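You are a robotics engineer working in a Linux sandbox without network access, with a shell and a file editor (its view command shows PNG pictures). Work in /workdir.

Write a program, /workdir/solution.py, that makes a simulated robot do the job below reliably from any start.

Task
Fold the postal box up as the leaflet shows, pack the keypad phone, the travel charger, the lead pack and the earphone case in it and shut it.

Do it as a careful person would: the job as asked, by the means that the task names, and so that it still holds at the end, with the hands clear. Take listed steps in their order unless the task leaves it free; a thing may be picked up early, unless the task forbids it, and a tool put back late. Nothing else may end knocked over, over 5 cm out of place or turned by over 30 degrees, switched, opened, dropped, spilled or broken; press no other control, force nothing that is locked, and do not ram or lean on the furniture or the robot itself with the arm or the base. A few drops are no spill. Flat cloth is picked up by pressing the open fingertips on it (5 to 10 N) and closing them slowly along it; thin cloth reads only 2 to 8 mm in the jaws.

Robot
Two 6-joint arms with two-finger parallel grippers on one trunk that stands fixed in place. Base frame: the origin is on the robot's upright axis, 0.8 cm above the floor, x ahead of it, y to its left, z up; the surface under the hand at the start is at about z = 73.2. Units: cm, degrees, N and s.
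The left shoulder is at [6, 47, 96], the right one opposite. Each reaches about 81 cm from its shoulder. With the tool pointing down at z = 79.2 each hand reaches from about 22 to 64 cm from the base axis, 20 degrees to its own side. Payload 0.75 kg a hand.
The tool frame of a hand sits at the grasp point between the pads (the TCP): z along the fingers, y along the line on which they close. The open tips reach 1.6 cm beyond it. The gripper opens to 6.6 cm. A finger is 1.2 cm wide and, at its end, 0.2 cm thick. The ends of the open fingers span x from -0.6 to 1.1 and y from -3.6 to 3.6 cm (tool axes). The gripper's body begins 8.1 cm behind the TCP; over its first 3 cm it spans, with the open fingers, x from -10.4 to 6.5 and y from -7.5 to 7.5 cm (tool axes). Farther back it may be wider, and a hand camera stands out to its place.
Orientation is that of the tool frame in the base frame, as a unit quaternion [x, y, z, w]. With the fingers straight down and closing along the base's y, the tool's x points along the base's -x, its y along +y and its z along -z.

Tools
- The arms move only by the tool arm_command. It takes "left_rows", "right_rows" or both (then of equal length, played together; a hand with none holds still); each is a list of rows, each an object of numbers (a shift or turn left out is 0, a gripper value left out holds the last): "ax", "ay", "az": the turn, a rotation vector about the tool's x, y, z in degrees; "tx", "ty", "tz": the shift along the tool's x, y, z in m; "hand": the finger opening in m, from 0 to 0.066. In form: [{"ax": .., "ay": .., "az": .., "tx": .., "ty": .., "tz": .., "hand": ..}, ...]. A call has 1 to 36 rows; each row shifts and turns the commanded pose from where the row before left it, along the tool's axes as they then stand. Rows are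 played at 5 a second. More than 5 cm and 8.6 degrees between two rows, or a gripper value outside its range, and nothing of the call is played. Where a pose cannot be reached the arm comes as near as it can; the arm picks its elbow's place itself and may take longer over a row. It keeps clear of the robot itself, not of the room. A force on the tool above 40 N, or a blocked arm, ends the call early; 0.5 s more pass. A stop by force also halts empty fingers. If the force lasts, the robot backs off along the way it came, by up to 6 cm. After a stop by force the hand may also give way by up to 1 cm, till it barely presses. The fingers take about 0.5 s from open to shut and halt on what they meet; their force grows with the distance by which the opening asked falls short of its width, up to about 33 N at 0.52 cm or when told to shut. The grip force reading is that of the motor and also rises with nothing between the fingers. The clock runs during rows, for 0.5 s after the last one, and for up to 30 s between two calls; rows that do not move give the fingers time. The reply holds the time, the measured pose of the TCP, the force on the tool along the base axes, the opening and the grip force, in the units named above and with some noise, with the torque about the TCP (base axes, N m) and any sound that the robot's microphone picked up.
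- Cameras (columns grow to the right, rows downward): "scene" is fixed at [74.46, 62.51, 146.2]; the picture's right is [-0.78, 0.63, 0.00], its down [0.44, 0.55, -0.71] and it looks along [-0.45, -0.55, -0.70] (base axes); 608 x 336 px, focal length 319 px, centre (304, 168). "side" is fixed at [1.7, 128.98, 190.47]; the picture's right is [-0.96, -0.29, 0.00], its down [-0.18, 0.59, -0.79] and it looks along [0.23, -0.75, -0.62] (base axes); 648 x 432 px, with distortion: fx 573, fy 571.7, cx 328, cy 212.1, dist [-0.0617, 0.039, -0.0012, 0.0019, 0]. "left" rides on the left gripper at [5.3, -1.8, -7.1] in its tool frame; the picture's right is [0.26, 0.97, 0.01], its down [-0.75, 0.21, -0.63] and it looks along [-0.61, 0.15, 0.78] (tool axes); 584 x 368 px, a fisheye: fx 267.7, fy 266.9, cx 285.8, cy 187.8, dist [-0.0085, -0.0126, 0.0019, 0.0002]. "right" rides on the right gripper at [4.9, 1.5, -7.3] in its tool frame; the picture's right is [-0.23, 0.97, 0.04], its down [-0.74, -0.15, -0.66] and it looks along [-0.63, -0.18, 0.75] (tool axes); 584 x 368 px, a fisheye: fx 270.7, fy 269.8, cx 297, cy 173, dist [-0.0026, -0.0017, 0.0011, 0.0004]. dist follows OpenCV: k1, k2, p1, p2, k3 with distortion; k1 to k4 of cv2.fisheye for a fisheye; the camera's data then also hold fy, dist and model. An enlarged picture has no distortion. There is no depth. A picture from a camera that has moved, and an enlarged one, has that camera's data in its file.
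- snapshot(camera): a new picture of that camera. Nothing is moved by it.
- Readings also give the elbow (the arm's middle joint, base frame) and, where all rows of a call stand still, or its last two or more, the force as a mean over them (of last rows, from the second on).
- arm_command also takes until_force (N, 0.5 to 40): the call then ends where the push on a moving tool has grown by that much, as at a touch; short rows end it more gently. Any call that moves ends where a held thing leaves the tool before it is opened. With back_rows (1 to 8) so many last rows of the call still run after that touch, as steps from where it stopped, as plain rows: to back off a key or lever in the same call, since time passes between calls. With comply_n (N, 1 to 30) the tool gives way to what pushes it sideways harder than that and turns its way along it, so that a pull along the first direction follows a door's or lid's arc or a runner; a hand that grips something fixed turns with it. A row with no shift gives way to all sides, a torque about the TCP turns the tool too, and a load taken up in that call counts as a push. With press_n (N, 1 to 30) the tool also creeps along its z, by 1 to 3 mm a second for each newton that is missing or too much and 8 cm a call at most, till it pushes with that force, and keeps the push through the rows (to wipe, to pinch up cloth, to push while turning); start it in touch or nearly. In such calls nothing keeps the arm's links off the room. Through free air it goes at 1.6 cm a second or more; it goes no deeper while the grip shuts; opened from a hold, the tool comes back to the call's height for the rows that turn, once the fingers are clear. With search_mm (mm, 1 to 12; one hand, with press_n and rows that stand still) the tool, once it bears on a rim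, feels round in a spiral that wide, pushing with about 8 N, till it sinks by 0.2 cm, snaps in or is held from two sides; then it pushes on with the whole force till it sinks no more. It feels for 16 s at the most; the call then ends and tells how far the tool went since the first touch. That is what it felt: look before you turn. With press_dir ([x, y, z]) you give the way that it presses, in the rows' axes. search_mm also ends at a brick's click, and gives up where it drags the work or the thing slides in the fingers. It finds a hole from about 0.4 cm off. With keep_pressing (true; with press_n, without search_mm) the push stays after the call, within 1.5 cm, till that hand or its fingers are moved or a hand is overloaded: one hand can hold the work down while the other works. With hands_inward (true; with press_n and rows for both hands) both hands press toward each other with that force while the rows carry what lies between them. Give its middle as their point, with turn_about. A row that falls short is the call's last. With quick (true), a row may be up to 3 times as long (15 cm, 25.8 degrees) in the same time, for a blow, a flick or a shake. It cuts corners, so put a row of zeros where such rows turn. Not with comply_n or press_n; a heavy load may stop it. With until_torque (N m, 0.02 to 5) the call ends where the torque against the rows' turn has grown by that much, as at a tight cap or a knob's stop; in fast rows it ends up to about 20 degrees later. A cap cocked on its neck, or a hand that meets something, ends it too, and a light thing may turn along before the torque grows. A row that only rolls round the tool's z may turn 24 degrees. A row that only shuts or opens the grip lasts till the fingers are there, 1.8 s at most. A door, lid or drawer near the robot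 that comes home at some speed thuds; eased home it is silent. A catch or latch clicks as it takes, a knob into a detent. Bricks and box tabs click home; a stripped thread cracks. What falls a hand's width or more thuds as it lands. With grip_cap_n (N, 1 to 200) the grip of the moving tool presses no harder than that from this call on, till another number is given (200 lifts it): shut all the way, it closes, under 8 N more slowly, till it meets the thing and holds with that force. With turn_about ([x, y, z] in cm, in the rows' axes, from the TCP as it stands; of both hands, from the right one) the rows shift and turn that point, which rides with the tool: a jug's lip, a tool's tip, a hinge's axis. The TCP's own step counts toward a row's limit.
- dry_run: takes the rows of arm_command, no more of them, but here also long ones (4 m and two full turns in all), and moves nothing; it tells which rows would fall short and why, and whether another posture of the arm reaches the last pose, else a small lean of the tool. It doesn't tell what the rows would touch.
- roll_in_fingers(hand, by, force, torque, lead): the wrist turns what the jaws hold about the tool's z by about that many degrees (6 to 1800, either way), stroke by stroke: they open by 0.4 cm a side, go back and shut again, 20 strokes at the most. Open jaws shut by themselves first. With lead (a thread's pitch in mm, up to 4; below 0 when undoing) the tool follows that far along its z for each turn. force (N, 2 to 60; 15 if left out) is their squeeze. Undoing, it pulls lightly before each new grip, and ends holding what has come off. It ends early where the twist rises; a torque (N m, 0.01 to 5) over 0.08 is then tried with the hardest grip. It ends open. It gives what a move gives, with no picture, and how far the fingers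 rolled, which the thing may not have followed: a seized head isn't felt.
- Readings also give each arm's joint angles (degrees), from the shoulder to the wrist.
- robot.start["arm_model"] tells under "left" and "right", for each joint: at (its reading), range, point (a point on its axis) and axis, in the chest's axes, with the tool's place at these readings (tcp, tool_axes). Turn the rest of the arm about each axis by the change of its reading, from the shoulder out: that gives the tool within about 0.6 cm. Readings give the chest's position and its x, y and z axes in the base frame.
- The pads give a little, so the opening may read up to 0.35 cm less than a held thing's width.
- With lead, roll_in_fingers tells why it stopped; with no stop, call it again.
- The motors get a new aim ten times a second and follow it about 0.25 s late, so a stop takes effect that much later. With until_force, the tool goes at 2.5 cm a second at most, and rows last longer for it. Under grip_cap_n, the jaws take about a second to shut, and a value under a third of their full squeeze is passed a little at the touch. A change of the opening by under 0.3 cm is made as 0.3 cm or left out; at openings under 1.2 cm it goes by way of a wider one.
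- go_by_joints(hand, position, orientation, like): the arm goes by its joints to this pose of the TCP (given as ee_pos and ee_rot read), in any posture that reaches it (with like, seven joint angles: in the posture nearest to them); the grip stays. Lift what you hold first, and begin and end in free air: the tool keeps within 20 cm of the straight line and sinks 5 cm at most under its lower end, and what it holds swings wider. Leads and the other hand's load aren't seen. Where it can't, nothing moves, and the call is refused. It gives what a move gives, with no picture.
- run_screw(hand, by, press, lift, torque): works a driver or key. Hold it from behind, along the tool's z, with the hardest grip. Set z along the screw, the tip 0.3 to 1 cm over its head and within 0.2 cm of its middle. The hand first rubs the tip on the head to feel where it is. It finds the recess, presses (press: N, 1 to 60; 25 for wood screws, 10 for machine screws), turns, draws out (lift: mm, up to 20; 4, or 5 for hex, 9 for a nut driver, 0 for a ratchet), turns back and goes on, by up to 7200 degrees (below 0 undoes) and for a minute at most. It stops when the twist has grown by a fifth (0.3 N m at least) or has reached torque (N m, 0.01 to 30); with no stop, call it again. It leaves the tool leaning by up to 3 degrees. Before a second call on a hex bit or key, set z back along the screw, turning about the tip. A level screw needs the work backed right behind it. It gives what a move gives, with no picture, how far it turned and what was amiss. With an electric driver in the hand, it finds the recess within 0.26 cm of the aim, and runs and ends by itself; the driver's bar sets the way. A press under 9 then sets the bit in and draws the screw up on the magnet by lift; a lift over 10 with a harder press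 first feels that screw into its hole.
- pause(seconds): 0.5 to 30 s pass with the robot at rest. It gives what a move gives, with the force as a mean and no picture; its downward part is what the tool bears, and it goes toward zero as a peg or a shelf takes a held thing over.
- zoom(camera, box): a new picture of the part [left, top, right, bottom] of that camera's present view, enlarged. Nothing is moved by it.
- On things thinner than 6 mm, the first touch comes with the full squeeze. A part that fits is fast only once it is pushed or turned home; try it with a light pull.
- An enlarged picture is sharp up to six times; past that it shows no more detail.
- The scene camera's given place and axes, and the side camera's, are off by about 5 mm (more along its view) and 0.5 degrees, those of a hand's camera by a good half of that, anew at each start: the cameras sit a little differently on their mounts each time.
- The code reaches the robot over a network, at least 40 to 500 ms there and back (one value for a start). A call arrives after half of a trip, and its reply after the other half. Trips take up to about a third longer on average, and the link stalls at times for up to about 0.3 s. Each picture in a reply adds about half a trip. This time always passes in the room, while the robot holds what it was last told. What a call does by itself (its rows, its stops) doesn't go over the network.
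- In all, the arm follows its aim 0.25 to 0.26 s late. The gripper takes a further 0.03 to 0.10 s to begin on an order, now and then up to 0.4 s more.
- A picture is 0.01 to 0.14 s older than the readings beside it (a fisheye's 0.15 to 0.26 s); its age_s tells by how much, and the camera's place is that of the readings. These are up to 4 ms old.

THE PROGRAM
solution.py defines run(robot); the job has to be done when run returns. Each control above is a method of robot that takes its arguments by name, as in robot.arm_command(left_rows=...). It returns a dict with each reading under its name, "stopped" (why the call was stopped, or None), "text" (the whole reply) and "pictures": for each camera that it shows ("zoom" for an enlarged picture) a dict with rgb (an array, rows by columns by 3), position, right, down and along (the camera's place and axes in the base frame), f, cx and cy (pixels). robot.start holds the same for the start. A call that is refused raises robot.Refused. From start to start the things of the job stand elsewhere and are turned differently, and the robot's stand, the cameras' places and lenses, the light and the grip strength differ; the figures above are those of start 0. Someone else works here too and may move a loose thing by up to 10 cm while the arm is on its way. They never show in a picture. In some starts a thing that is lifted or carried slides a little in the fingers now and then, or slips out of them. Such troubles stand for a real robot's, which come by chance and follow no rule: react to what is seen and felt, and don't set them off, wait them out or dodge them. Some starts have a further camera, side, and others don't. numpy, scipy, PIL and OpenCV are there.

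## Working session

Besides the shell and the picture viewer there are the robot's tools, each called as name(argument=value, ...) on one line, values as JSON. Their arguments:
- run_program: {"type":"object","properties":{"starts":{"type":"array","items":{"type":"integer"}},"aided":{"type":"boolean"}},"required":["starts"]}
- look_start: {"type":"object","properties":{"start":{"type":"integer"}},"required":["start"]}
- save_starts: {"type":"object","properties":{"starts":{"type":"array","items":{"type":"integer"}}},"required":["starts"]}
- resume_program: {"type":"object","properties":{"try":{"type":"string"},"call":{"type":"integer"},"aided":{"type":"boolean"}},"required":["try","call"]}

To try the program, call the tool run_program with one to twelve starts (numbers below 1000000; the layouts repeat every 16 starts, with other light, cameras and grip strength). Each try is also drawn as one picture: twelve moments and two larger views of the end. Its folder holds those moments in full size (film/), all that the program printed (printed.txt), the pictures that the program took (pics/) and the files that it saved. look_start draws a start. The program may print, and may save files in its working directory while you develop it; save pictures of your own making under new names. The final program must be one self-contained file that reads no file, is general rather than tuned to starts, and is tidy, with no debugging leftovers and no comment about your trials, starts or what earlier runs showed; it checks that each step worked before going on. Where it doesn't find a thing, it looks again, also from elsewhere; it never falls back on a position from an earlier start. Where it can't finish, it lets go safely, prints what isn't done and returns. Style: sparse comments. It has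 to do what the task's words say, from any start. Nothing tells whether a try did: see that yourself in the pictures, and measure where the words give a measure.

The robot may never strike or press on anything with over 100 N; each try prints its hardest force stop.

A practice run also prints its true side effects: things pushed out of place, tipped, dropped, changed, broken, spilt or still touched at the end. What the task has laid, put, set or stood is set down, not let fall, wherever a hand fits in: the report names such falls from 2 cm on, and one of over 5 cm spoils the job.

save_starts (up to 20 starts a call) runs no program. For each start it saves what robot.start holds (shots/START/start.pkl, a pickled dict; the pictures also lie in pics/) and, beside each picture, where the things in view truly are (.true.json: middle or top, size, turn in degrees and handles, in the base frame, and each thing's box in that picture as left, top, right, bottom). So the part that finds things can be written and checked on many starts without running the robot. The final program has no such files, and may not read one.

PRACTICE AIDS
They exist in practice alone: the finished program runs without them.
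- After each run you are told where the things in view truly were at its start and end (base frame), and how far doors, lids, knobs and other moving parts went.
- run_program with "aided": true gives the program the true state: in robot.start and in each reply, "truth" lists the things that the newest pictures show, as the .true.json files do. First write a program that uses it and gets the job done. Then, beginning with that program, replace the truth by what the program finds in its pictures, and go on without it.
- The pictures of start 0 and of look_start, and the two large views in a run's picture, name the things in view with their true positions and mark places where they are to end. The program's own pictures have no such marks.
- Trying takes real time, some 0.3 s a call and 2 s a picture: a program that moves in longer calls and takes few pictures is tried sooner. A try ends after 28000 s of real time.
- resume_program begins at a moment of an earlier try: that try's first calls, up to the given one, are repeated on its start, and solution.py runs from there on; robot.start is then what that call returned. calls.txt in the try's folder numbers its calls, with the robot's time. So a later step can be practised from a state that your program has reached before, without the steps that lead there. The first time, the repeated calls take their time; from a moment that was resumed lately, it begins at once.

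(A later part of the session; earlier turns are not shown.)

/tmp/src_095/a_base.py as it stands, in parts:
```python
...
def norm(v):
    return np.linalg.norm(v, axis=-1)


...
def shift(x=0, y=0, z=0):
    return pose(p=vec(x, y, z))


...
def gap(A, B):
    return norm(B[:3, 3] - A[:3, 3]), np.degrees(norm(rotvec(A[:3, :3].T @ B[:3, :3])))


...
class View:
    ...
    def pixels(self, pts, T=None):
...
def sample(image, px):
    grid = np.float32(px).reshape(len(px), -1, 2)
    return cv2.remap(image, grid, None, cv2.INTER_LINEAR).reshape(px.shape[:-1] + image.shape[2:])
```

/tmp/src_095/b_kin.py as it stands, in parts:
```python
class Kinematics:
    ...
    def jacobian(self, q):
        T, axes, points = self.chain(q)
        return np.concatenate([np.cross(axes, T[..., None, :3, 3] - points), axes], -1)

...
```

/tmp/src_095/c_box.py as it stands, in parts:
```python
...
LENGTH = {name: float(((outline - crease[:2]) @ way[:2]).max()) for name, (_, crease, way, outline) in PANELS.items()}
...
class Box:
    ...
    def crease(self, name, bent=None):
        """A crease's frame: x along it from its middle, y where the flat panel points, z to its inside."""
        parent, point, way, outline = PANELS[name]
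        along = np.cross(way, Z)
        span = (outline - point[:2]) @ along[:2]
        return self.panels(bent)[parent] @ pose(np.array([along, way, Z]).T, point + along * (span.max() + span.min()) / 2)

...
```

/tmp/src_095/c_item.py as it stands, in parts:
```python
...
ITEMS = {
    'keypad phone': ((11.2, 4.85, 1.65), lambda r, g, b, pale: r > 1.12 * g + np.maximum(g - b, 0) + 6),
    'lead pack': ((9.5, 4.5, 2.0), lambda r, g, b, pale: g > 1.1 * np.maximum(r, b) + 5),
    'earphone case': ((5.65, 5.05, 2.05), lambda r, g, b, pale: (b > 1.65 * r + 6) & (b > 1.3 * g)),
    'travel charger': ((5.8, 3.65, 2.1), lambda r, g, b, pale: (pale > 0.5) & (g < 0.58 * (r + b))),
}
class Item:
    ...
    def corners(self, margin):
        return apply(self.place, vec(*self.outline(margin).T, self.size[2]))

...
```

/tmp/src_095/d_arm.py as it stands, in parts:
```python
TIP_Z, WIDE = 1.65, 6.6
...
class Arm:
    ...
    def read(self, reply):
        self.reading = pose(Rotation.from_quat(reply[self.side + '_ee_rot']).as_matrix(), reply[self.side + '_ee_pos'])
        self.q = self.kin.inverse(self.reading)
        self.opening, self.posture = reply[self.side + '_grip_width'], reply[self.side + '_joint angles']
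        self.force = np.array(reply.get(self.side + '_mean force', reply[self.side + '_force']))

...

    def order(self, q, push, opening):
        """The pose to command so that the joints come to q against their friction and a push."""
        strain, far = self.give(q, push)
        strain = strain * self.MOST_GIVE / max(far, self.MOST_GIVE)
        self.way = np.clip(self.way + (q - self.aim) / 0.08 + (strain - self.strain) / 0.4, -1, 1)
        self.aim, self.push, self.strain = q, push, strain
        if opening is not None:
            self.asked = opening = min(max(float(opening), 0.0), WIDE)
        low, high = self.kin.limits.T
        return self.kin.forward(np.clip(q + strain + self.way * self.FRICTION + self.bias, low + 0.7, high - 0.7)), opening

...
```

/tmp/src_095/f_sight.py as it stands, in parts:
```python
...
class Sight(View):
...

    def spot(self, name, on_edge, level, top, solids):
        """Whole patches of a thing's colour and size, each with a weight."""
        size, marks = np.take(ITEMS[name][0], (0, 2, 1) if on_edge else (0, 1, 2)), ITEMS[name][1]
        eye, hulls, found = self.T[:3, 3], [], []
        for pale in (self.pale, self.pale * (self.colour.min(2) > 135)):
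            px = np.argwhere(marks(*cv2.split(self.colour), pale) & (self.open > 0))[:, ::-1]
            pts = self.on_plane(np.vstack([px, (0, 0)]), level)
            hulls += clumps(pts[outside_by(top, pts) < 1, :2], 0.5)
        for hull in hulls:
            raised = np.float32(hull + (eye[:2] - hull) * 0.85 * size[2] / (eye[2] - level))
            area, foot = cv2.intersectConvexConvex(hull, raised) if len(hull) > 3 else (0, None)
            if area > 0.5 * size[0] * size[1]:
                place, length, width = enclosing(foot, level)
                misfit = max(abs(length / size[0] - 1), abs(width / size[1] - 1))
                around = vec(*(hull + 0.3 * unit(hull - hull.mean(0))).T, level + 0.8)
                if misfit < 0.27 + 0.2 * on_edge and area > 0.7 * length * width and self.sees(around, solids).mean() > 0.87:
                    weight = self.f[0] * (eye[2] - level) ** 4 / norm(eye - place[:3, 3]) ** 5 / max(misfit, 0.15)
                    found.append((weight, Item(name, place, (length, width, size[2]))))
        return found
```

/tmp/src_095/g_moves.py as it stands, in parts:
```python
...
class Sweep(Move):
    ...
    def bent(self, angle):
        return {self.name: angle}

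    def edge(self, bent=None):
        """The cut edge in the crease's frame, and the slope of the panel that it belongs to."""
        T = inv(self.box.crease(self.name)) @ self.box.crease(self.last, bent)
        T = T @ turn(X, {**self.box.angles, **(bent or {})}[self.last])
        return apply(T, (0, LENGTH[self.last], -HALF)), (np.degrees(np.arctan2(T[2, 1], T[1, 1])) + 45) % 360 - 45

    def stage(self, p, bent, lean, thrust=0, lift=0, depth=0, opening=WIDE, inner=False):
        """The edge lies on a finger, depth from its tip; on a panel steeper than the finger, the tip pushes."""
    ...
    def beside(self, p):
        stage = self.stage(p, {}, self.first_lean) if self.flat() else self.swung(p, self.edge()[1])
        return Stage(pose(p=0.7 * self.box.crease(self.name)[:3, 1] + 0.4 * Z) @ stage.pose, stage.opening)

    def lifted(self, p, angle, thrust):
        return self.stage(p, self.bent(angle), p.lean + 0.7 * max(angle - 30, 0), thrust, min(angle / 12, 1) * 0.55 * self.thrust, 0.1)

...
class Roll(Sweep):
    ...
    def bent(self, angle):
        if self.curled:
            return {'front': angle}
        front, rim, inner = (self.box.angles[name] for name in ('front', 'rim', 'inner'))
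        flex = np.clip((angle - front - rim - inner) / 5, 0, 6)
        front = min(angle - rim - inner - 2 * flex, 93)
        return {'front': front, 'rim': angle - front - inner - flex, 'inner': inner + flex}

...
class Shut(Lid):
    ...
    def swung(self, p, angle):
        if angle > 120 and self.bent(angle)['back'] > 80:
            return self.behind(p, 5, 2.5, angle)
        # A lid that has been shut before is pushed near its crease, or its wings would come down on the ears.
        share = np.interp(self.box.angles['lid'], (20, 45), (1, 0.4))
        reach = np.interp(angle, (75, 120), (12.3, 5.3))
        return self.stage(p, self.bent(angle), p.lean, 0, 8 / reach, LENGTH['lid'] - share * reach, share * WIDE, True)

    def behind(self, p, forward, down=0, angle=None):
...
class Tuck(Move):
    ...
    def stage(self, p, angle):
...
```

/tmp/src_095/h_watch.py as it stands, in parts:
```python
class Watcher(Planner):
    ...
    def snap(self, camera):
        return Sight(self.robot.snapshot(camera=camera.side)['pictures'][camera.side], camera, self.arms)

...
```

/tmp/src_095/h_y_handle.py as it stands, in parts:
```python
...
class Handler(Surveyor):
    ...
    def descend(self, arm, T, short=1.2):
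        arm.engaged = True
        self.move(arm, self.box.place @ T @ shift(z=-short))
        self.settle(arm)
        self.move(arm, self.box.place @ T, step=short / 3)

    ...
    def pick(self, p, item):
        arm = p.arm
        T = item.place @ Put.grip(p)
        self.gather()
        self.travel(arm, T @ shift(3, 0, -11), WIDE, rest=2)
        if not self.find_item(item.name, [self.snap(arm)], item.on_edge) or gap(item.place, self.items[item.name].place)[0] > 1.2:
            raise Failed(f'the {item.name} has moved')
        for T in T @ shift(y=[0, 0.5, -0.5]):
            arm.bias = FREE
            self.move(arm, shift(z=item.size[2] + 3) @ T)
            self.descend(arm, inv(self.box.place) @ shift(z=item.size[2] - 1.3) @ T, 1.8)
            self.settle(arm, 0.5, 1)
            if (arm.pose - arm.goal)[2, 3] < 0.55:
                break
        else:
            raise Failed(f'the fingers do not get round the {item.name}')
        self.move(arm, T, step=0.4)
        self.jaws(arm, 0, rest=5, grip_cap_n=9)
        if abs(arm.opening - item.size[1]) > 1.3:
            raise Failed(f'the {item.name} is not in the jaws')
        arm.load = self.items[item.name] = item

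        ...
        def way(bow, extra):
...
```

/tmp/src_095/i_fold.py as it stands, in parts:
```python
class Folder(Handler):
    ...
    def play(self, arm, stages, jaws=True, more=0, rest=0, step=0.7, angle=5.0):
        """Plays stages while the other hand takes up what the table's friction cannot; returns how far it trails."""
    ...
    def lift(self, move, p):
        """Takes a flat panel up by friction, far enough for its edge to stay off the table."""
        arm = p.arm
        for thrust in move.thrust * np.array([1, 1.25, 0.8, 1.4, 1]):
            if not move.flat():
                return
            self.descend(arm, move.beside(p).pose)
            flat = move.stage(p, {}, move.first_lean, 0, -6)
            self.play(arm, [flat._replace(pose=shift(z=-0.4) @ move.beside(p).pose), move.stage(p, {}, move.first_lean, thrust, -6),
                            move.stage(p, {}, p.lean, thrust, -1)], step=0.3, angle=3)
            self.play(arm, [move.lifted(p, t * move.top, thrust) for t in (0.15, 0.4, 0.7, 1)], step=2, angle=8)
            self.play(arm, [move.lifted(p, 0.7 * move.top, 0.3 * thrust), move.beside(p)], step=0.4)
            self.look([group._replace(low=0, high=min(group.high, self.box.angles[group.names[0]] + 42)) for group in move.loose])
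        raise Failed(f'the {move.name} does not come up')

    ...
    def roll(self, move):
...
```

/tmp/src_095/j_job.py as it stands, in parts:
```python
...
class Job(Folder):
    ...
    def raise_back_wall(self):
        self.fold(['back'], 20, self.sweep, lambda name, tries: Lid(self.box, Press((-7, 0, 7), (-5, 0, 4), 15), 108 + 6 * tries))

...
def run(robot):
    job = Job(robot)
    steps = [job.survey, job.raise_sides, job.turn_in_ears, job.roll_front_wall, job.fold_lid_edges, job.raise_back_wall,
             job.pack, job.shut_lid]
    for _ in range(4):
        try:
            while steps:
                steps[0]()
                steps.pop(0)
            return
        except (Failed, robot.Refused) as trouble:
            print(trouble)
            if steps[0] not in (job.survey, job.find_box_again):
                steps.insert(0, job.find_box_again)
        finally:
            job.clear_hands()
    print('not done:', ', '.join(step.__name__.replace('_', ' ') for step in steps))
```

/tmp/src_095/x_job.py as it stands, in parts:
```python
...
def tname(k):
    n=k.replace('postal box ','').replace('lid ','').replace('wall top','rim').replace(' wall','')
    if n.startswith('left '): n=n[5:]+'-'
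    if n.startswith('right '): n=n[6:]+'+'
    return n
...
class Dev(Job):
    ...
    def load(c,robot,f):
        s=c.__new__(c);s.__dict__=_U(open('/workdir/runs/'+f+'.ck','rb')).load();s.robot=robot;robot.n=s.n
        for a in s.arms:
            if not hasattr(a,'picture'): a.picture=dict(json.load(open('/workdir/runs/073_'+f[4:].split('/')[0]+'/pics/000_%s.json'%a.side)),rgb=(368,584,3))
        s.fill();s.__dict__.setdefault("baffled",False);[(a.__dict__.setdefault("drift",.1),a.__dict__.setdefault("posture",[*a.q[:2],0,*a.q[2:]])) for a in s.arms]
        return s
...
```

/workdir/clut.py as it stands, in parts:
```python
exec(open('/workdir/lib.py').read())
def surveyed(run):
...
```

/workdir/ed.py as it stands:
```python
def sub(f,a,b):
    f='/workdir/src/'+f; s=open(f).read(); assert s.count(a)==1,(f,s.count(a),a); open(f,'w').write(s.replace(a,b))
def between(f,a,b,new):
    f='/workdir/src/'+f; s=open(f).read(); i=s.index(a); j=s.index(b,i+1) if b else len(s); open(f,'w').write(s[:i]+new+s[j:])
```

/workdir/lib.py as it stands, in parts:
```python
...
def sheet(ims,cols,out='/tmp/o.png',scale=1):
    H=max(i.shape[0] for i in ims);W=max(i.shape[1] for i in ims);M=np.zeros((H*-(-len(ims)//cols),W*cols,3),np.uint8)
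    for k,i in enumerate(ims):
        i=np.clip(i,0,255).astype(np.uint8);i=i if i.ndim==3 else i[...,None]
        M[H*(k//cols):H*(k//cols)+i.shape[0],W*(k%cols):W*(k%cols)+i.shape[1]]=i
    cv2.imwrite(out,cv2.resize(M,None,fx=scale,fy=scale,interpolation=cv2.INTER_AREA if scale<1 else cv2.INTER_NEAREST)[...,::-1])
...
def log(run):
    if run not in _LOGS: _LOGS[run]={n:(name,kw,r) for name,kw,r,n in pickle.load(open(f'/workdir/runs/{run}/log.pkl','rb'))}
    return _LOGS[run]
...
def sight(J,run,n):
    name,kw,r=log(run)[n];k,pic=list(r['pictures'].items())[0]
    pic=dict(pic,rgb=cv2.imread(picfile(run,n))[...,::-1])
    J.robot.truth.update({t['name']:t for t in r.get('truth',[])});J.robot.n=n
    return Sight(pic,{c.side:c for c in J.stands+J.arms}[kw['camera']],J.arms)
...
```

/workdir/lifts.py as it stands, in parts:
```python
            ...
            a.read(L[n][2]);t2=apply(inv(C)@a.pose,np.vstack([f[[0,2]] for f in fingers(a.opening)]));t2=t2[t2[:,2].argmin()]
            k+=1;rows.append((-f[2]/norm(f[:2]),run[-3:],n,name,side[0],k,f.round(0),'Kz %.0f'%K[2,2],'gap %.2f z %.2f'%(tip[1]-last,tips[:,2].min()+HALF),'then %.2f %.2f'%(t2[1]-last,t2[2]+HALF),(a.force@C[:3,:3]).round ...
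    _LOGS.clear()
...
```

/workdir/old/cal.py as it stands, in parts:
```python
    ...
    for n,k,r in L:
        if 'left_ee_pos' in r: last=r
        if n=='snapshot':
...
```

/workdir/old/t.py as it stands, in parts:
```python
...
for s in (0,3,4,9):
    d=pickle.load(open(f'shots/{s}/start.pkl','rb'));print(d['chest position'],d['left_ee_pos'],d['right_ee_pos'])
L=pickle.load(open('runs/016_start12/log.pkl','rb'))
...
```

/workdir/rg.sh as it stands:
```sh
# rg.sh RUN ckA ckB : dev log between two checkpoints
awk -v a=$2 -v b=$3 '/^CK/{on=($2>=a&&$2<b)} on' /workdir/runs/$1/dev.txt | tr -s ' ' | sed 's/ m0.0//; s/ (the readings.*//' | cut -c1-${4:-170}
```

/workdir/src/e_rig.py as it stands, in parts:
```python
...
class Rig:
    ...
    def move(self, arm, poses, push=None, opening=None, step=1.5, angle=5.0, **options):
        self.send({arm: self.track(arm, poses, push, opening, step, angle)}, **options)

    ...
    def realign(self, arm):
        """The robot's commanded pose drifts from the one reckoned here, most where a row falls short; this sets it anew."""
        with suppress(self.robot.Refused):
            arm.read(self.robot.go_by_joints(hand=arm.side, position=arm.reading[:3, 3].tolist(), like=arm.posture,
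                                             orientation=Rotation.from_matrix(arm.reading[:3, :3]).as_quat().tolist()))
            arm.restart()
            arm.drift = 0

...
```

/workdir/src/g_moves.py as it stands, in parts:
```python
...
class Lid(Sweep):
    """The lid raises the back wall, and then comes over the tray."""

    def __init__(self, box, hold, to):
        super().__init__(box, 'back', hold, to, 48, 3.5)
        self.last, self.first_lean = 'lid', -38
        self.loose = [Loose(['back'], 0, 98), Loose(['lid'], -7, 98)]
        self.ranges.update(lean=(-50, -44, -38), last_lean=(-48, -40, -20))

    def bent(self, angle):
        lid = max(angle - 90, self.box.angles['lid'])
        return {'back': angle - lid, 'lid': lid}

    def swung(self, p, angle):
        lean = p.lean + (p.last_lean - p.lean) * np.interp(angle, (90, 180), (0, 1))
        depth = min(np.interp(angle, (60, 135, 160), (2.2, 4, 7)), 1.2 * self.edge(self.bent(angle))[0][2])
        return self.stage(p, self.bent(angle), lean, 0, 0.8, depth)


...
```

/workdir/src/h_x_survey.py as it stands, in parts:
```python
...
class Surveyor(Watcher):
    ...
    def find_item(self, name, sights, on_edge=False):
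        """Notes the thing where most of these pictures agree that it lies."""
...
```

```bash
cd /workdir; bash rg.sh 094_start135 411 527 | grep -v "^ \." | head -30; bash rg.sh 094_start151 588 700; bash rg.sh 094_start157 799 863;  grep -n "" runs/094_start135/calls.txt | sed -n 412,428p | cut -c1-100
```

```text
CK 411 Tuck front ear- 169 t=616
 place [43.8 -9.7] 150.0 -> [40.2 -6.4] -172.0 fault 0.0
 item 417 travel charger calls 2 err [-0.1 -0. ] 0 [-0.1 -0.5] box [ -6.6 -23.4] tilt 0
 transfer 417 travel charger [61.1 7.4] -> [54.9 17.9] dx=-6.3 dy=10.6 yaw=0.6 along=-0.0 pitch=-41.1 skew=-28.0 lean=-10.0 spin=0.0 flip=180.0 fault=0.5 score=0.8 left
trying again: the travel charger has moved
 look 426 [43.7 -9.6] 150.0 d0.12 ag0.91 front ear-=-41/-40 side-=82/83
CK 426 Tuck front ear- 171 t=643
 place [43.7 -9.6] 150.0 -> [40.2 -5.5] -176.0 fault 0.0
 item 432 travel charger calls 2 err [-0.1 -0.1] 0 [-0. -0.3] box [ -6.7 -23.4] tilt 0
 transfer 432 travel charger [61.1 7.4] -> [55.5 18.9] dx=-5.6 dy=11.5 yaw=-3.2 along=0.0 pitch=-40.7 skew=-28.0 lean=-10.0 spin=0.0 flip=0.0 fault=0.5 score=0.8 left
trying again: the travel charger has moved
 look 439 [43.7 -9.6] 150.0 d0.14 ag0.91 front ear-=-41/-40 side-=82/83
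CK 439 Tuck front ear- 173 t=660
 place [43.7 -9.6] 150.0 -> [40.5 -4.5] -176.0 fault 0.0
 item 445 travel charger calls 2 err [-0.1 -0. ] 0 [-0.1 -0.3] box [ -6.7 -23.3] tilt 0
 transfer 445 travel charger [61.1 7.4] -> [55.7 20.2] dx=-5.4 dy=12.9 yaw=5.7 along=0.1 pitch=-41.1 skew=-28.0 lean=-10.0 spin=0.0 flip=180.0 fault=0.5 score=0.8 left
trying again: the travel charger has moved
 look 452 [43.7 -9.6] 150.0 d0.14 ag0.90 front ear-=-41/-40 side-=82/83
CK 452 Tuck front ear- 175 t=678
 place [43.7 -9.6] 150.0 -> [40.6 -6.1] -171.0 fault 0.0
 item 458 travel charger calls 2 err [-0. -0.1] 0 [-0. -0.3] box [ -6.6 -23.4] tilt 0
 transfer 458 travel charger [61. 7.4] -> [55.5 19.2] dx=-5.6 dy=11.8 yaw=-2.4 along=-0.1 pitch=-38.6 skew=-28.0 lean=-10.0 spin=180.0 flip=0.0 fault=0.4 score=0.8 left
 look 487 [43.7 -9.6] 150.0 d0.18 ag0.90 back ear-=86/91!
 look 499 [40.6 -5.7] -170.0 d0.01 ag0.88 back ear-=86/91!
 plan pitch=21.2 last_lean=19.0 spin=180.0 hx=0.5 hy=2.6 hturn=47.4 hlean=15.0 hpitch=17.1 fault=0.0 score=0.0 left
 look 512 [40.5 -5.9] -170.0 d0.10 ag0.89 back ear-=86/91!
 look 527 [40.5 -6. ] -171.0 d0.17 ag0.89 front ear-=89/88 side-=73/75 back ear-=86/91!
CK 588 Sweep wing- 172 t=925
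 place [42.1 -5.5] -177.0 -> [52.2 4.1] 141.0 fault 0.3
 item 594 travel charger calls 2 err [-0.1 0. ] 0 [-0.1 -0.2] box [-19.6 -11.9] tilt 0
 transfer 594 travel charger [61.1 7.4] -> [56.6 23.5] dx=-4.5 dy=16.2 yaw=13.6 along=-0.3 pitch=-37.9 skew=-28.0 lean=-10.0 spin=0.0 flip=0.0 fault=0.7 score=1.0 left
trying again: the travel charger has moved
 look 603 [42.1 -5.5] -177.0 d0.04 ag0.93 wing-=-0/nan rim=84/79! inner=95/100!
CK 603 Sweep wing- 174 t=968
 place [42.1 -5.5] -177.0 -> [50.8 0.3] 118.0 fault 0.4
 item 609 travel charger calls 2 err [-0. -0.1] 0 [-0. -0.2] box [-19.5 -12. ] tilt 0
 transfer 609 travel charger [61. 7.5] -> [53.8 23.1] dx=-7.2 dy=15.7 yaw=5.7 along=-0.3 pitch=-37.6 skew=-28.0 lean=-10.0 spin=0.0 flip=0.0 fault=0.5 score=0.9 left
trying again: the travel charger has moved
 look 616 [42.1 -5.5] -177.0 d0.06 ag0.95 wing-=-1/nan rim=84/79! inner=95/100!
CK 616 Sweep wing- 176 t=1000
CK 799 Put earphone case t=1738
 place [46.9 18.3] 173.0 -> [43.6 7. ] 177.0 fault 0.0
 item 853 lead pack calls 51 err [-0.3 0.1] -1 [0.3 0.4] box [ 4.2 -14. ] tilt 0
 transfer 853 lead pack [44.4 32.7] -> [44.7 37.3] dx=0.4 dy=4.6 yaw=0.4 along=0.0 pitch=0.2 skew=0.1 lean=0.0 spin=0.0 flip=180.0 fault=0.0 score=0.0 left
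trying again: the lead pack has moved
 look 861 [46.8 18.2] 173.0 d0.33 ag0.89 
 item 863 earphone case calls 2 err [0.3 0.1] 0 [-0.1 -0.1] box [ 3.9 61. ] tilt 0grep: runs/094_start135/calls.txt: No such file or directory
```

```bash
cd /workdir; python3 - <<'E'
exec(open('/workdir/lib.py').read())
L=log('094_start157')
for n in range(784,799):
    nm,kw,r=L.get(n,(0,{},{}));T={t['name']:t for t in r.get('truth',[])}
    print(n,nm,kw.get('camera',''),[ (k[0],len(v)) for k,v in kw.items() if k.endswith('rows')], r.get('right_ee_pos'),r.get('right_force'),r.get('left_ee_pos'),r.get('left_force'),T.get('postal box',{}).get('centre'),[T.get('postal box '+k,{}).get('now') for k in ('back wall','lid','left lid wing','right lid wing','left back ear','right back ear')])
ims=[]
for f in sorted(glob.glob('/workdir/runs/094_start135/pics/*_left.json')):
    d=json.load(open(f))
    if norm(np.subtract(d['position'],(61,7.4,75)))<24: print(f,d['position']);ims.append(cv2.imread(f[:-4]+'png')[...,::-1])
sheet(ims[-6:],3,scale=.8)
E
```

```text
784 arm_command  [('r', 12), ('l', 12)] [42.31, -8.45, 94.37] [-10.1, -8.9, -0.8] [41.99, 9.07, 74.74] [-0.8, -2.6, 22.5] [43.8, 7.3, 73.7] [55.9, 10.3, None, None, None, 92.2]
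785 arm_command  [('r', 12), ('l', 12)] [43.26, -2.44, 95.72] [-10.4, -10.8, -0.5] [41.99, 9.07, 74.74] [0.0, -3.5, 22.7] [43.8, 7.3, 73.7] [75.3, 10.2, None, None, None, 92.2]
786 arm_command  [('r', 8), ('l', 8)] [43.92, 2.29, 94.97] [-12.3, -13.4, -1.2] [41.99, 9.07, 74.74] [0.0, -4.1, 22.6] [43.8, 7.3, 73.7] [90.6, 10.1, None, None, None, 92.2]
787 arm_command  [('r', 8), ('l', 8)] [45.09, 5.39, 94.52] [-20.9, -27.2, 16.6] [42.76, 10.22, 74.76] [-0.7, 1.5, 25.0] [44.6, 8.6, 73.7] [91.6, 16.0, None, None, None, 116.7]
788 arm_command  [('r', 2), ('l', 2)] [45.26, 5.65, 94.65] [14.4, 13.9, 6.2] [42.88, 10.27, 74.79] [3.9, -2.1, 0.4] [44.9, 9.4, 73.7] [91.2, 14.3, None, None, None, 109.2]
789 arm_command  [('l', 5)] [45.25, 5.62, 94.66] [12.0, 12.3, 6.1] [43.67, 13.49, 80.78] [9.9, -7.4, -5.7] [44.9, 9.4, 73.7] [None, 14.2, 91.5, 92.0, None, None]
790 arm_command  [('r', 5)] [45.28, 1.47, 99.78] [15.1, 15.9, 2.3] [43.66, 13.5, 80.78] [9.7, -7.5, -3.9] [46.5, 18.9, 73.7] [39.6, 2.1, None, None, 94.2, 92.8]
791 zoom scene [] None None None None [46.5, 18.9, 73.7] [39.6, 2.1, None, None, 94.2, 92.8]
792 snapshot left [] None None None None [46.5, 18.9, 73.7] [39.6, 2.1, None, None, 94.2, 92.8]
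793 snapshot right [] None None None None [46.5, 18.9, 73.7] [39.6, 2.1, None, None, 94.2, 92.8]
794 go_by_joints  [] [45.25, 1.45, 99.74] [15.4, 15.8, 2.5] [43.37, 13.72, 80.22] [-2.3, 0.8, 3.1] [46.5, 18.9, 73.7] [39.6, 2.1, None, None, 94.2, 92.8]
795 arm_command  [('l', 7)] [45.25, 1.45, 99.75] [16.0, 16.2, 1.5] [39.28, 10.8, 91.24] [9.0, -6.0, -2.1] [46.5, 18.9, 73.7] [39.6, 2.1, 91.5, 92.0, 94.2, 92.8]
796 snapshot left [] None None None None [46.5, 18.9, 73.7] [39.6, 2.1, 91.5, 92.0, 94.2, 92.8]
797 go_by_joints  [] [45.2, 1.4, 99.1] [-0.6, 0.7, 2.8] [39.28, 10.81, 91.24] [9.6, -6.0, -1.7] [46.5, 18.9, 73.7] [39.6, 2.1, 91.5, 92.0, 94.2, 92.8]
798 arm_command  [('r', 17)] [39.12, -40.82, 90.09] [11.2, 3.4, -1.9] [39.27, 10.8, 91.24] [9.9, -5.9, -2.2] [46.5, 18.9, 73.7] [39.6, 2.1, 91.5, 92.0, 94.2, 92.8]
/workdir/runs/094_start135/pics/157_left.json [40.26, 4.27, 83.97]
/workdir/runs/094_start135/pics/450_left.json [49.06, 12.79, 86.87]
/workdir/runs/094_start135/pics/454_left.json [49.06, 12.79, 86.87]
/workdir/runs/094_start135/pics/462_left.json [42.02, 1.85, 84.77]
/workdir/runs/094_start135/pics/465_left.json [42.02, 1.85, 84.77]
/workdir/runs/094_start135/pics/469_left.json [42.02, 1.85, 84.77]
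/workdir/runs/094_start135/pics/475_left.json [42.08, 1.71, 85.22]
/workdir/runs/094_start135/pics/478_left.json [42.08, 1.71, 85.22]
/workdir/runs/094_start135/pics/482_left.json [42.08, 1.72, 85.22]
/workdir/runs/094_start135/pics/488_left.json [41.98, 1.77, 84.98]
/workdir/runs/094_start135/pics/491_left.json [41.98, 1.77, 84.98]
/workdir/runs/094_start135/pics/495_left.json [41.99, 1.76, 84.98]
/workdir/runs/094_start135/pics/503_left.json [52.97, 9.48, 94.92]
/workdir/runs/094_start135/pics/553_left.json [51.86, 6.59, 91.61]
```

View /tmp/o.png

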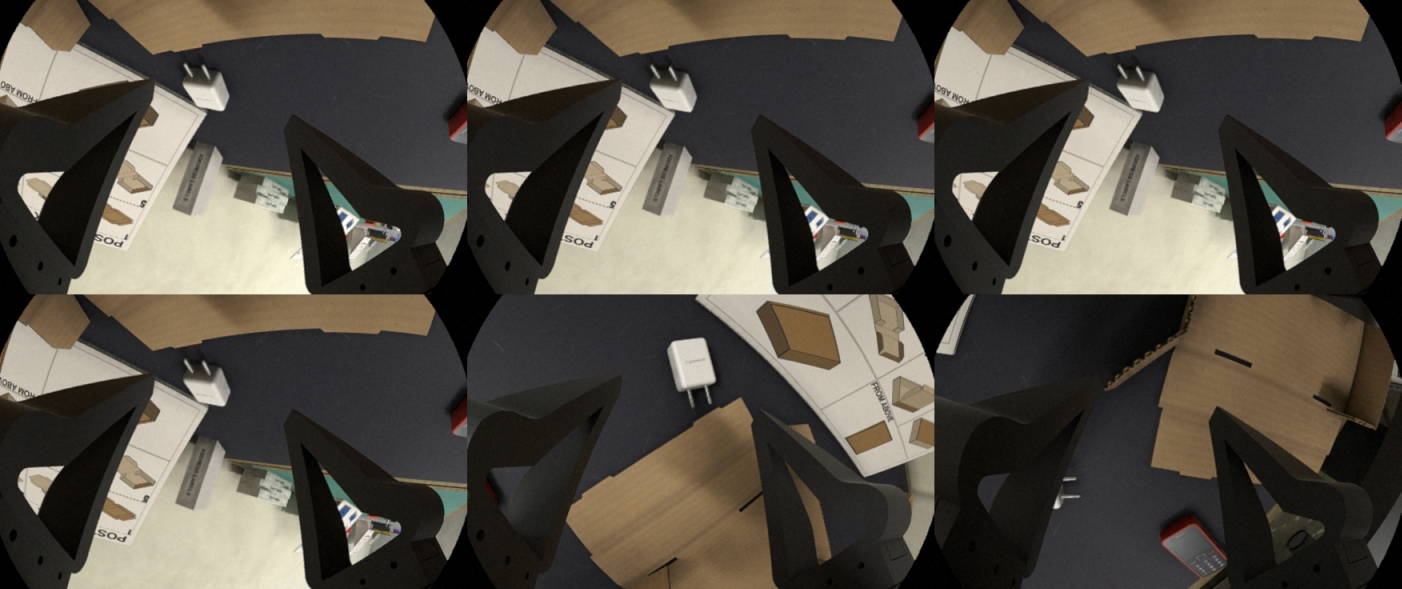

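```bash
cd /workdir; python3 - <<'E'
exec(open('ed.py').read())
sub('f_sight.py','''    def spot(self''','''    def shows(self, item):
        marked = ITEMS[item.name][1](*cv2.split(self.colour), self.pale)
        return sample(np.float32(marked), self.pixels(item.corners(-1))).all()

    def spot(self''')
sub('h_y_handle.py','''        if not self.find_item(item.name, [self.snap(arm)], item.on_edge) or gap(item.place, self.items[item.name].place)[0] > 1.2:
''','''        sight = self.snap(arm)
        seen = self.find_item(item.name, [sight], item.on_edge) or sight.shows(item)
        if not seen or gap(item.place, self.items[item.name].place)[0] > 1.2:
''')
sub('j_job.py','108 + 6 * tries','106')
sub('j_job.py','except (Failed, robot.Refused) as trouble','except (Failed, robot.Refused, ValueError) as trouble')
sub('g_moves.py','''        return self.stage(p, self.bent(angle), p.lean, 0, 8 / reach, LENGTH['lid'] - share * reach, share * WIDE, True)
''','''        opening = np.clip(self.edge(self.bent(angle))[0][2] - 5, 0, share * WIDE)
        return self.stage(p, self.bent(angle), p.lean, 0, 8 / reach, LENGTH['lid'] - share * reach, opening, True)
''')
between('i_fold.py','''        arm = p.arm
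        for thrust in''','''            self.play(arm, [move.lifted(p, t''','''        arm = p.arm
        for thrust in move.thrust * np.roll([1, 1.25, 0.8, 1.4, 1], 3 * self.baffled):
            if not move.flat():
                return
            self.descend(arm, move.beside(p).pose)
            flat = move.stage(p, {}, move.first_lean, 0, -6)
            down = 2 if arm.digs_in(-(self.box.place @ self.box.crease(move.name))[:3, 1]) else 6
            self.play(arm, [flat._replace(pose=shift(z=-0.4) @ move.beside(p).pose), move.stage(p, {}, move.first_lean, thrust, -down),
                            move.stage(p, {}, p.lean, thrust, -1)], step=0.3, angle=3)
''')
sub('d_arm.py','''    def order(self''','''    def digs_in(self, way):
        """Whether a tip that sticks on the table bears down the harder as it is led that way."""
        J = self.kin.jacobian(self.aim)
        return J[:, 2] @ (J[:, :3] @ way / self.STIFFNESS) > 0

    def order(self''')
E
grep -n "digs_in" src/*.py
sed -i 's/k+=1;rows.append((-f\[2\]\/norm(f\[:2\]),/a.aim=a.q;k+=1;rows.append((-f[2]\/norm(f[:2]),a.digs_in(-C[:3,1]),/' lifts.py; python3 lifts.py runs/089_* runs/093_* runs/094_start148 runs/094_start157 | awk '{print ($1>0),$2,$5}' | sort | uniq -c
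```

```text
src/d_arm.py:106:    def digs_in(self, way):
src/i_fold.py:128:            down = 2 if arm.digs_in(-(self.box.place @ self.box.crease(move.name))[:3, 1]) else 6
     11 0 False side-
      1 0 False wing+
     10 0 False wing-
      1 0 True side+
     13 0 True side-
     15 0 True wing-
     25 1 True back
     28 1 True flap
     34 1 True front
     38 1 True side+
      2 1 True side-
     43 1 True wing+
      7 1 True wing-
```

```bash
cd /workdir && wc -l src/* && cat src/d_arm.py && cat lifts.py
```

```text
   205 src/a_base.py
    53 src/b_kin.py
   123 src/c_box.py
    28 src/c_item.py
   137 src/d_arm.py
   186 src/e_rig.py
   120 src/f_sight.py
   296 src/g_moves.py
    74 src/h_plan.py
   125 src/h_watch.py
   204 src/h_x_survey.py
   154 src/h_y_handle.py
   261 src/i_fold.py
   139 src/j_job.py
    21 src/x_dev.py
    81 src/x_job.py
  2207 total


TIP_Z, WIDE = 1.65, 6.6
FINGER_CUTS = np.array([(TIP_Z, -0.22, 0.78, 0.0, 0.17), (-3.0, -2.0, 1.85, 0.48, 2.25), (-4.8, -2.7, 2.8, 0.66, 2.7),
                        (-7.2, -2.0, 2.0, 0.75, 2.75)])


def finger_points():
    rows = []
    for z in (TIP_Z, 0.9, 0.1, -0.9, -1.9, -3.0, -4.0, -4.8, -6.0, -7.2):
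        x0, x1, y0, y1 = (np.interp(-z, -FINGER_CUTS[:, 0], column) for column in FINGER_CUTS.T[1:])
        rows.append(block((x0, x1), (y0, y1), [z]))
    return np.vstack(rows)


FINGER = finger_points()
HOUSINGS = [block((-1.85, 1.85), np.linspace(-7.5, 7.5, 7), (-7.2, -10)),
            block((-11, -8, -5, -2), (-2.7, 0, 2.7), (-9.5, -14)),
            block((3.5, 6.5), (-3.3, 0, 3.3), (-7, -9.5)),
            block((-3.5, 3.5), (-3.5, 3.5), (-11, -14, -17, -20, -23))]
HAND_BALLS = np.array([(0, y, -8.6, 2.3) for y in (-6, -3, 0, 3, 6)] + [(-8.3, 0, -11.8, 3.7), (-4, 0, -11.8, 3.5),
                      (4.7, 0, -8.3, 3.0), (0, 0, -12, 4.2), (0, 0, -16, 4.2)])
FINGER_BALLS = np.array([(0.3, 0.3, 0.9, 0.9), (0.1, 0.9, -1.3, 1.6), (0, 1.6, -4.5, 2.6)])


def fingers(opening):
    one = FINGER + (0, opening / 2, 0)
    return [one, one * (1, -1, 1)]


def wrench(force, lever=np.zeros(3)):
    return np.concatenate(np.broadcast_arrays(force, np.cross(lever, force)), -1)


class Arm:
    """One arm: maps between its readings and the true tool pose, and makes up for its soft joints."""

    FRICTION = np.array([0.25, 0.58, 0.3, 0.15, 0.08, 0.33])
    STIFFNESS = np.array([43, 265, 227, 10, 37, 10.4]) * 100
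    MOST_GIVE = 5.8
    SPREAD = np.repeat((0.4, 0.006, 0.7, 2.0, 0.35, 0.005), 3)
    EASY = np.array([(-40, 115), (-45, 62), (34, 150), (-120, 120), (16, 112), (-163, 163)], float)

    def __init__(self, start, side):
        self.side, self.sign = side, 1 if side == 'left' else -1
        self.kin = Kinematics(start, side)
        self.errors, self.gains = np.zeros(18), np.ones(3)
        self.read(start)
        self.picture = start['pictures'][side]
        self.camera = inv(self.reading) @ View(self.picture).T
        self.asked = self.opening
        self.engaged, self.load, self.drift = False, None, 0
        self.restart()

    def read(self, reply):
        self.reading = pose(Rotation.from_quat(reply[self.side + '_ee_rot']).as_matrix(), reply[self.side + '_ee_pos'])
        self.q = self.kin.inverse(self.reading)
        self.opening, self.posture = reply[self.side + '_grip_width'], reply[self.side + '_joint angles']
        self.force = np.array(reply.get(self.side + '_mean force', reply[self.side + '_force']))

    def restart(self):
        self.command, self.aim = self.reading, self.q
        self.push = self.way = self.strain = self.bias = np.zeros(6)

    def mount(self, errors=None):
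        errors = self.errors if errors is None else errors
        return pose(p=self.kin.shoulder) @ twist(errors) @ pose(p=-self.kin.shoulder)

    def true_pose(self, q, errors=None):
        errors = self.errors if errors is None else errors
        return self.mount(errors) @ self.kin.forward(q + errors[..., 6:12])

    def camera_pose(self, q, errors=None):
        errors = self.errors if errors is None else errors
        return self.true_pose(q, errors) @ self.camera @ twist(errors[..., 12:])

    def joints(self, T):
        return self.kin.inverse(inv(self.mount()) @ T) - self.errors[6:12]

    @property
    def pose(self):
        return self.true_pose(self.q)

    @property
    def goal(self):
        return self.true_pose(self.aim)

    def awkward(self, q):
        return 0.15 * (short_of(q, self.EASY[:, 0]) + short_of(self.EASY[:, 1], q)).sum(-1)

    def balls(self, q, opening):
        T, _, joints = self.kin.chain(q + self.errors[6:12])
        one = FINGER_BALLS + (0, opening / 2, 0, 0)
        hand = np.vstack([one, one * (1, -1, 1, 1), HAND_BALLS])
        t = np.linspace(0, 1, 7)[:, None]
        links = [joints[..., a:a + 1, :] * (1 - t) + joints[..., b:b + 1, :] * t for a, b in ((4, 2), (2, 1))]
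        centres = np.concatenate([apply(T, hand[:, :3])] + links, -2)
        return apply(self.mount(), centres), np.r_[hand[:, 3], [4.0] * 7, [5.5] * 7]

    def give(self, q, push):
        """How far the joints, and the tool with them, yield under a push."""
        J = self.kin.jacobian(q)
        strain = (J * push[..., None, :]).sum(-1) / self.STIFFNESS
        return np.degrees(strain), norm((J[..., :3] * strain[..., None]).sum(-2))

    def digs_in(self, way):
        """Whether a tip that sticks on the table bears down the harder as it is led that way."""
        J = self.kin.jacobian(self.aim)
        return J[:, 2] @ (J[:, :3] @ way / self.STIFFNESS) > 0

    def order(self, q, push, opening):
        """The pose to command so that the joints come to q against their friction and a push."""
        strain, far = self.give(q, push)
        strain = strain * self.MOST_GIVE / max(far, self.MOST_GIVE)
        self.way = np.clip(self.way + (q - self.aim) / 0.08 + (strain - self.strain) / 0.4, -1, 1)
        self.aim, self.push, self.strain = q, push, strain
        if opening is not None:
            self.asked = opening = min(max(float(opening), 0.0), WIDE)
        low, high = self.kin.limits.T
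        return self.kin.forward(np.clip(q + strain + self.way * self.FRICTION + self.bias, low + 0.7, high - 0.7)), opening

    def divided(self, orders):
        here, pieces = self.command, []
        for there, opening in orders:
            far, wide = gap(here, there)
            count = int(max(far / 4.6, wide / 8.2)) + 1
            pieces += [(blend(here, there, i / count), None) for i in range(1, count)] + [(there, opening)]
            here = there
        return pieces

    def rows(self, orders, count):
        rows = []
        for there, opening in orders[:count]:
            step, self.command = inv(self.command) @ there, there
            values = [*step[:3, 3] / 100, *np.degrees(rotvec(step[:3, :3]))] + ([] if opening is None else [round(opening / 100, 5)])
            rows.append(dict(zip(('tx', 'ty', 'tz', 'ax', 'ay', 'az', 'hand'), map(float, values))))
        return rows + [{'tx': 0.0}] * (count - len(rows))
exec(open('/workdir/lib.py').read())
rows=[]
for run in sys.argv[1:]:
    run=run.split('/')[-1]
    try: L=log(run)
    except Exception: continue
    lines=open(f'/workdir/runs/{run}/dev.txt').read().split('\n')+['']*4;out=[]
    for i,l in enumerate(lines):
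        w=l.split();n=None
        if l.startswith('CK'): name=w[3];kind=w[2];ck=int(w[1]);k=0
        if l.startswith(' plan'): side=w[-1];fault=w[-3]
        if l.startswith('  look'): lk=int(w[1])
        if w[:1]==['.'] and w[2]=='e' and kind in('Sweep','Roll','Lid') and lines[i+1].split()[:1]==['.'] and lines[i+1].split()[2]!='e' and lines[i+2].split()[2:3]==['e']:
            n=int(w[1]);res=re.search(re.escape(name)+r'=(\S+?)/',lines[i+3]);res=res and res[1]
        if l.startswith('trying again: stopped') and kind in('Sweep','Roll','Lid') and lines[i-1].startswith('  look'):
            n=min(m for m in L if m>lk and L[m][2].get('stopped'));res='STOP'
        if n:
            J=Dev.load(_R(),f'{run}/look{max(m for m in looks(run) if m<n)}');a=J.arms[SIDES.index(side)];a.read(L[n-1][2])
            C=J.box.place@J.box.crease(name);tips=apply(inv(C)@a.pose,np.vstack([f[[0,2]] for f in fingers(a.opening)]));tip=tips[tips[:,1].argmax()]
            Jm=a.kin.jacobian(a.q);lever=apply(C,tip)-a.pose[:3,3];Jt=Jm[:,:3]+np.cross(Jm[:,3:],lever)
            K=C[:3,:3].T@np.linalg.inv(Jt.T@(Jt/a.STIFFNESS[:,None]))@C[:3,:3];f=-K[1]
            last={'front':10.1,'back':21.19}.get(name,LENGTH[name])
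            a.read(L[n][2]);t2=apply(inv(C)@a.pose,np.vstack([f[[0,2]] for f in fingers(a.opening)]));t2=t2[t2[:,2].argmin()]
            a.aim=a.q;k+=1;rows.append((-f[2]/norm(f[:2]),a.digs_in(-C[:3,1]),run[-3:],n,name,side[0],k,f.round(0),'Kz %.0f'%K[2,2],'gap %.2f z %.2f'%(tip[1]-last,tips[:,2].min()+HALF),'then %.2f %.2f'%(t2[1]-last,t2[2]+HALF),(a.force@C[:3,:3]).round(),res))
    _LOGS.clear()
for r in sorted(rows,key=lambda r:r[0]): print('%.2f'%r[0],*r[1:])
```

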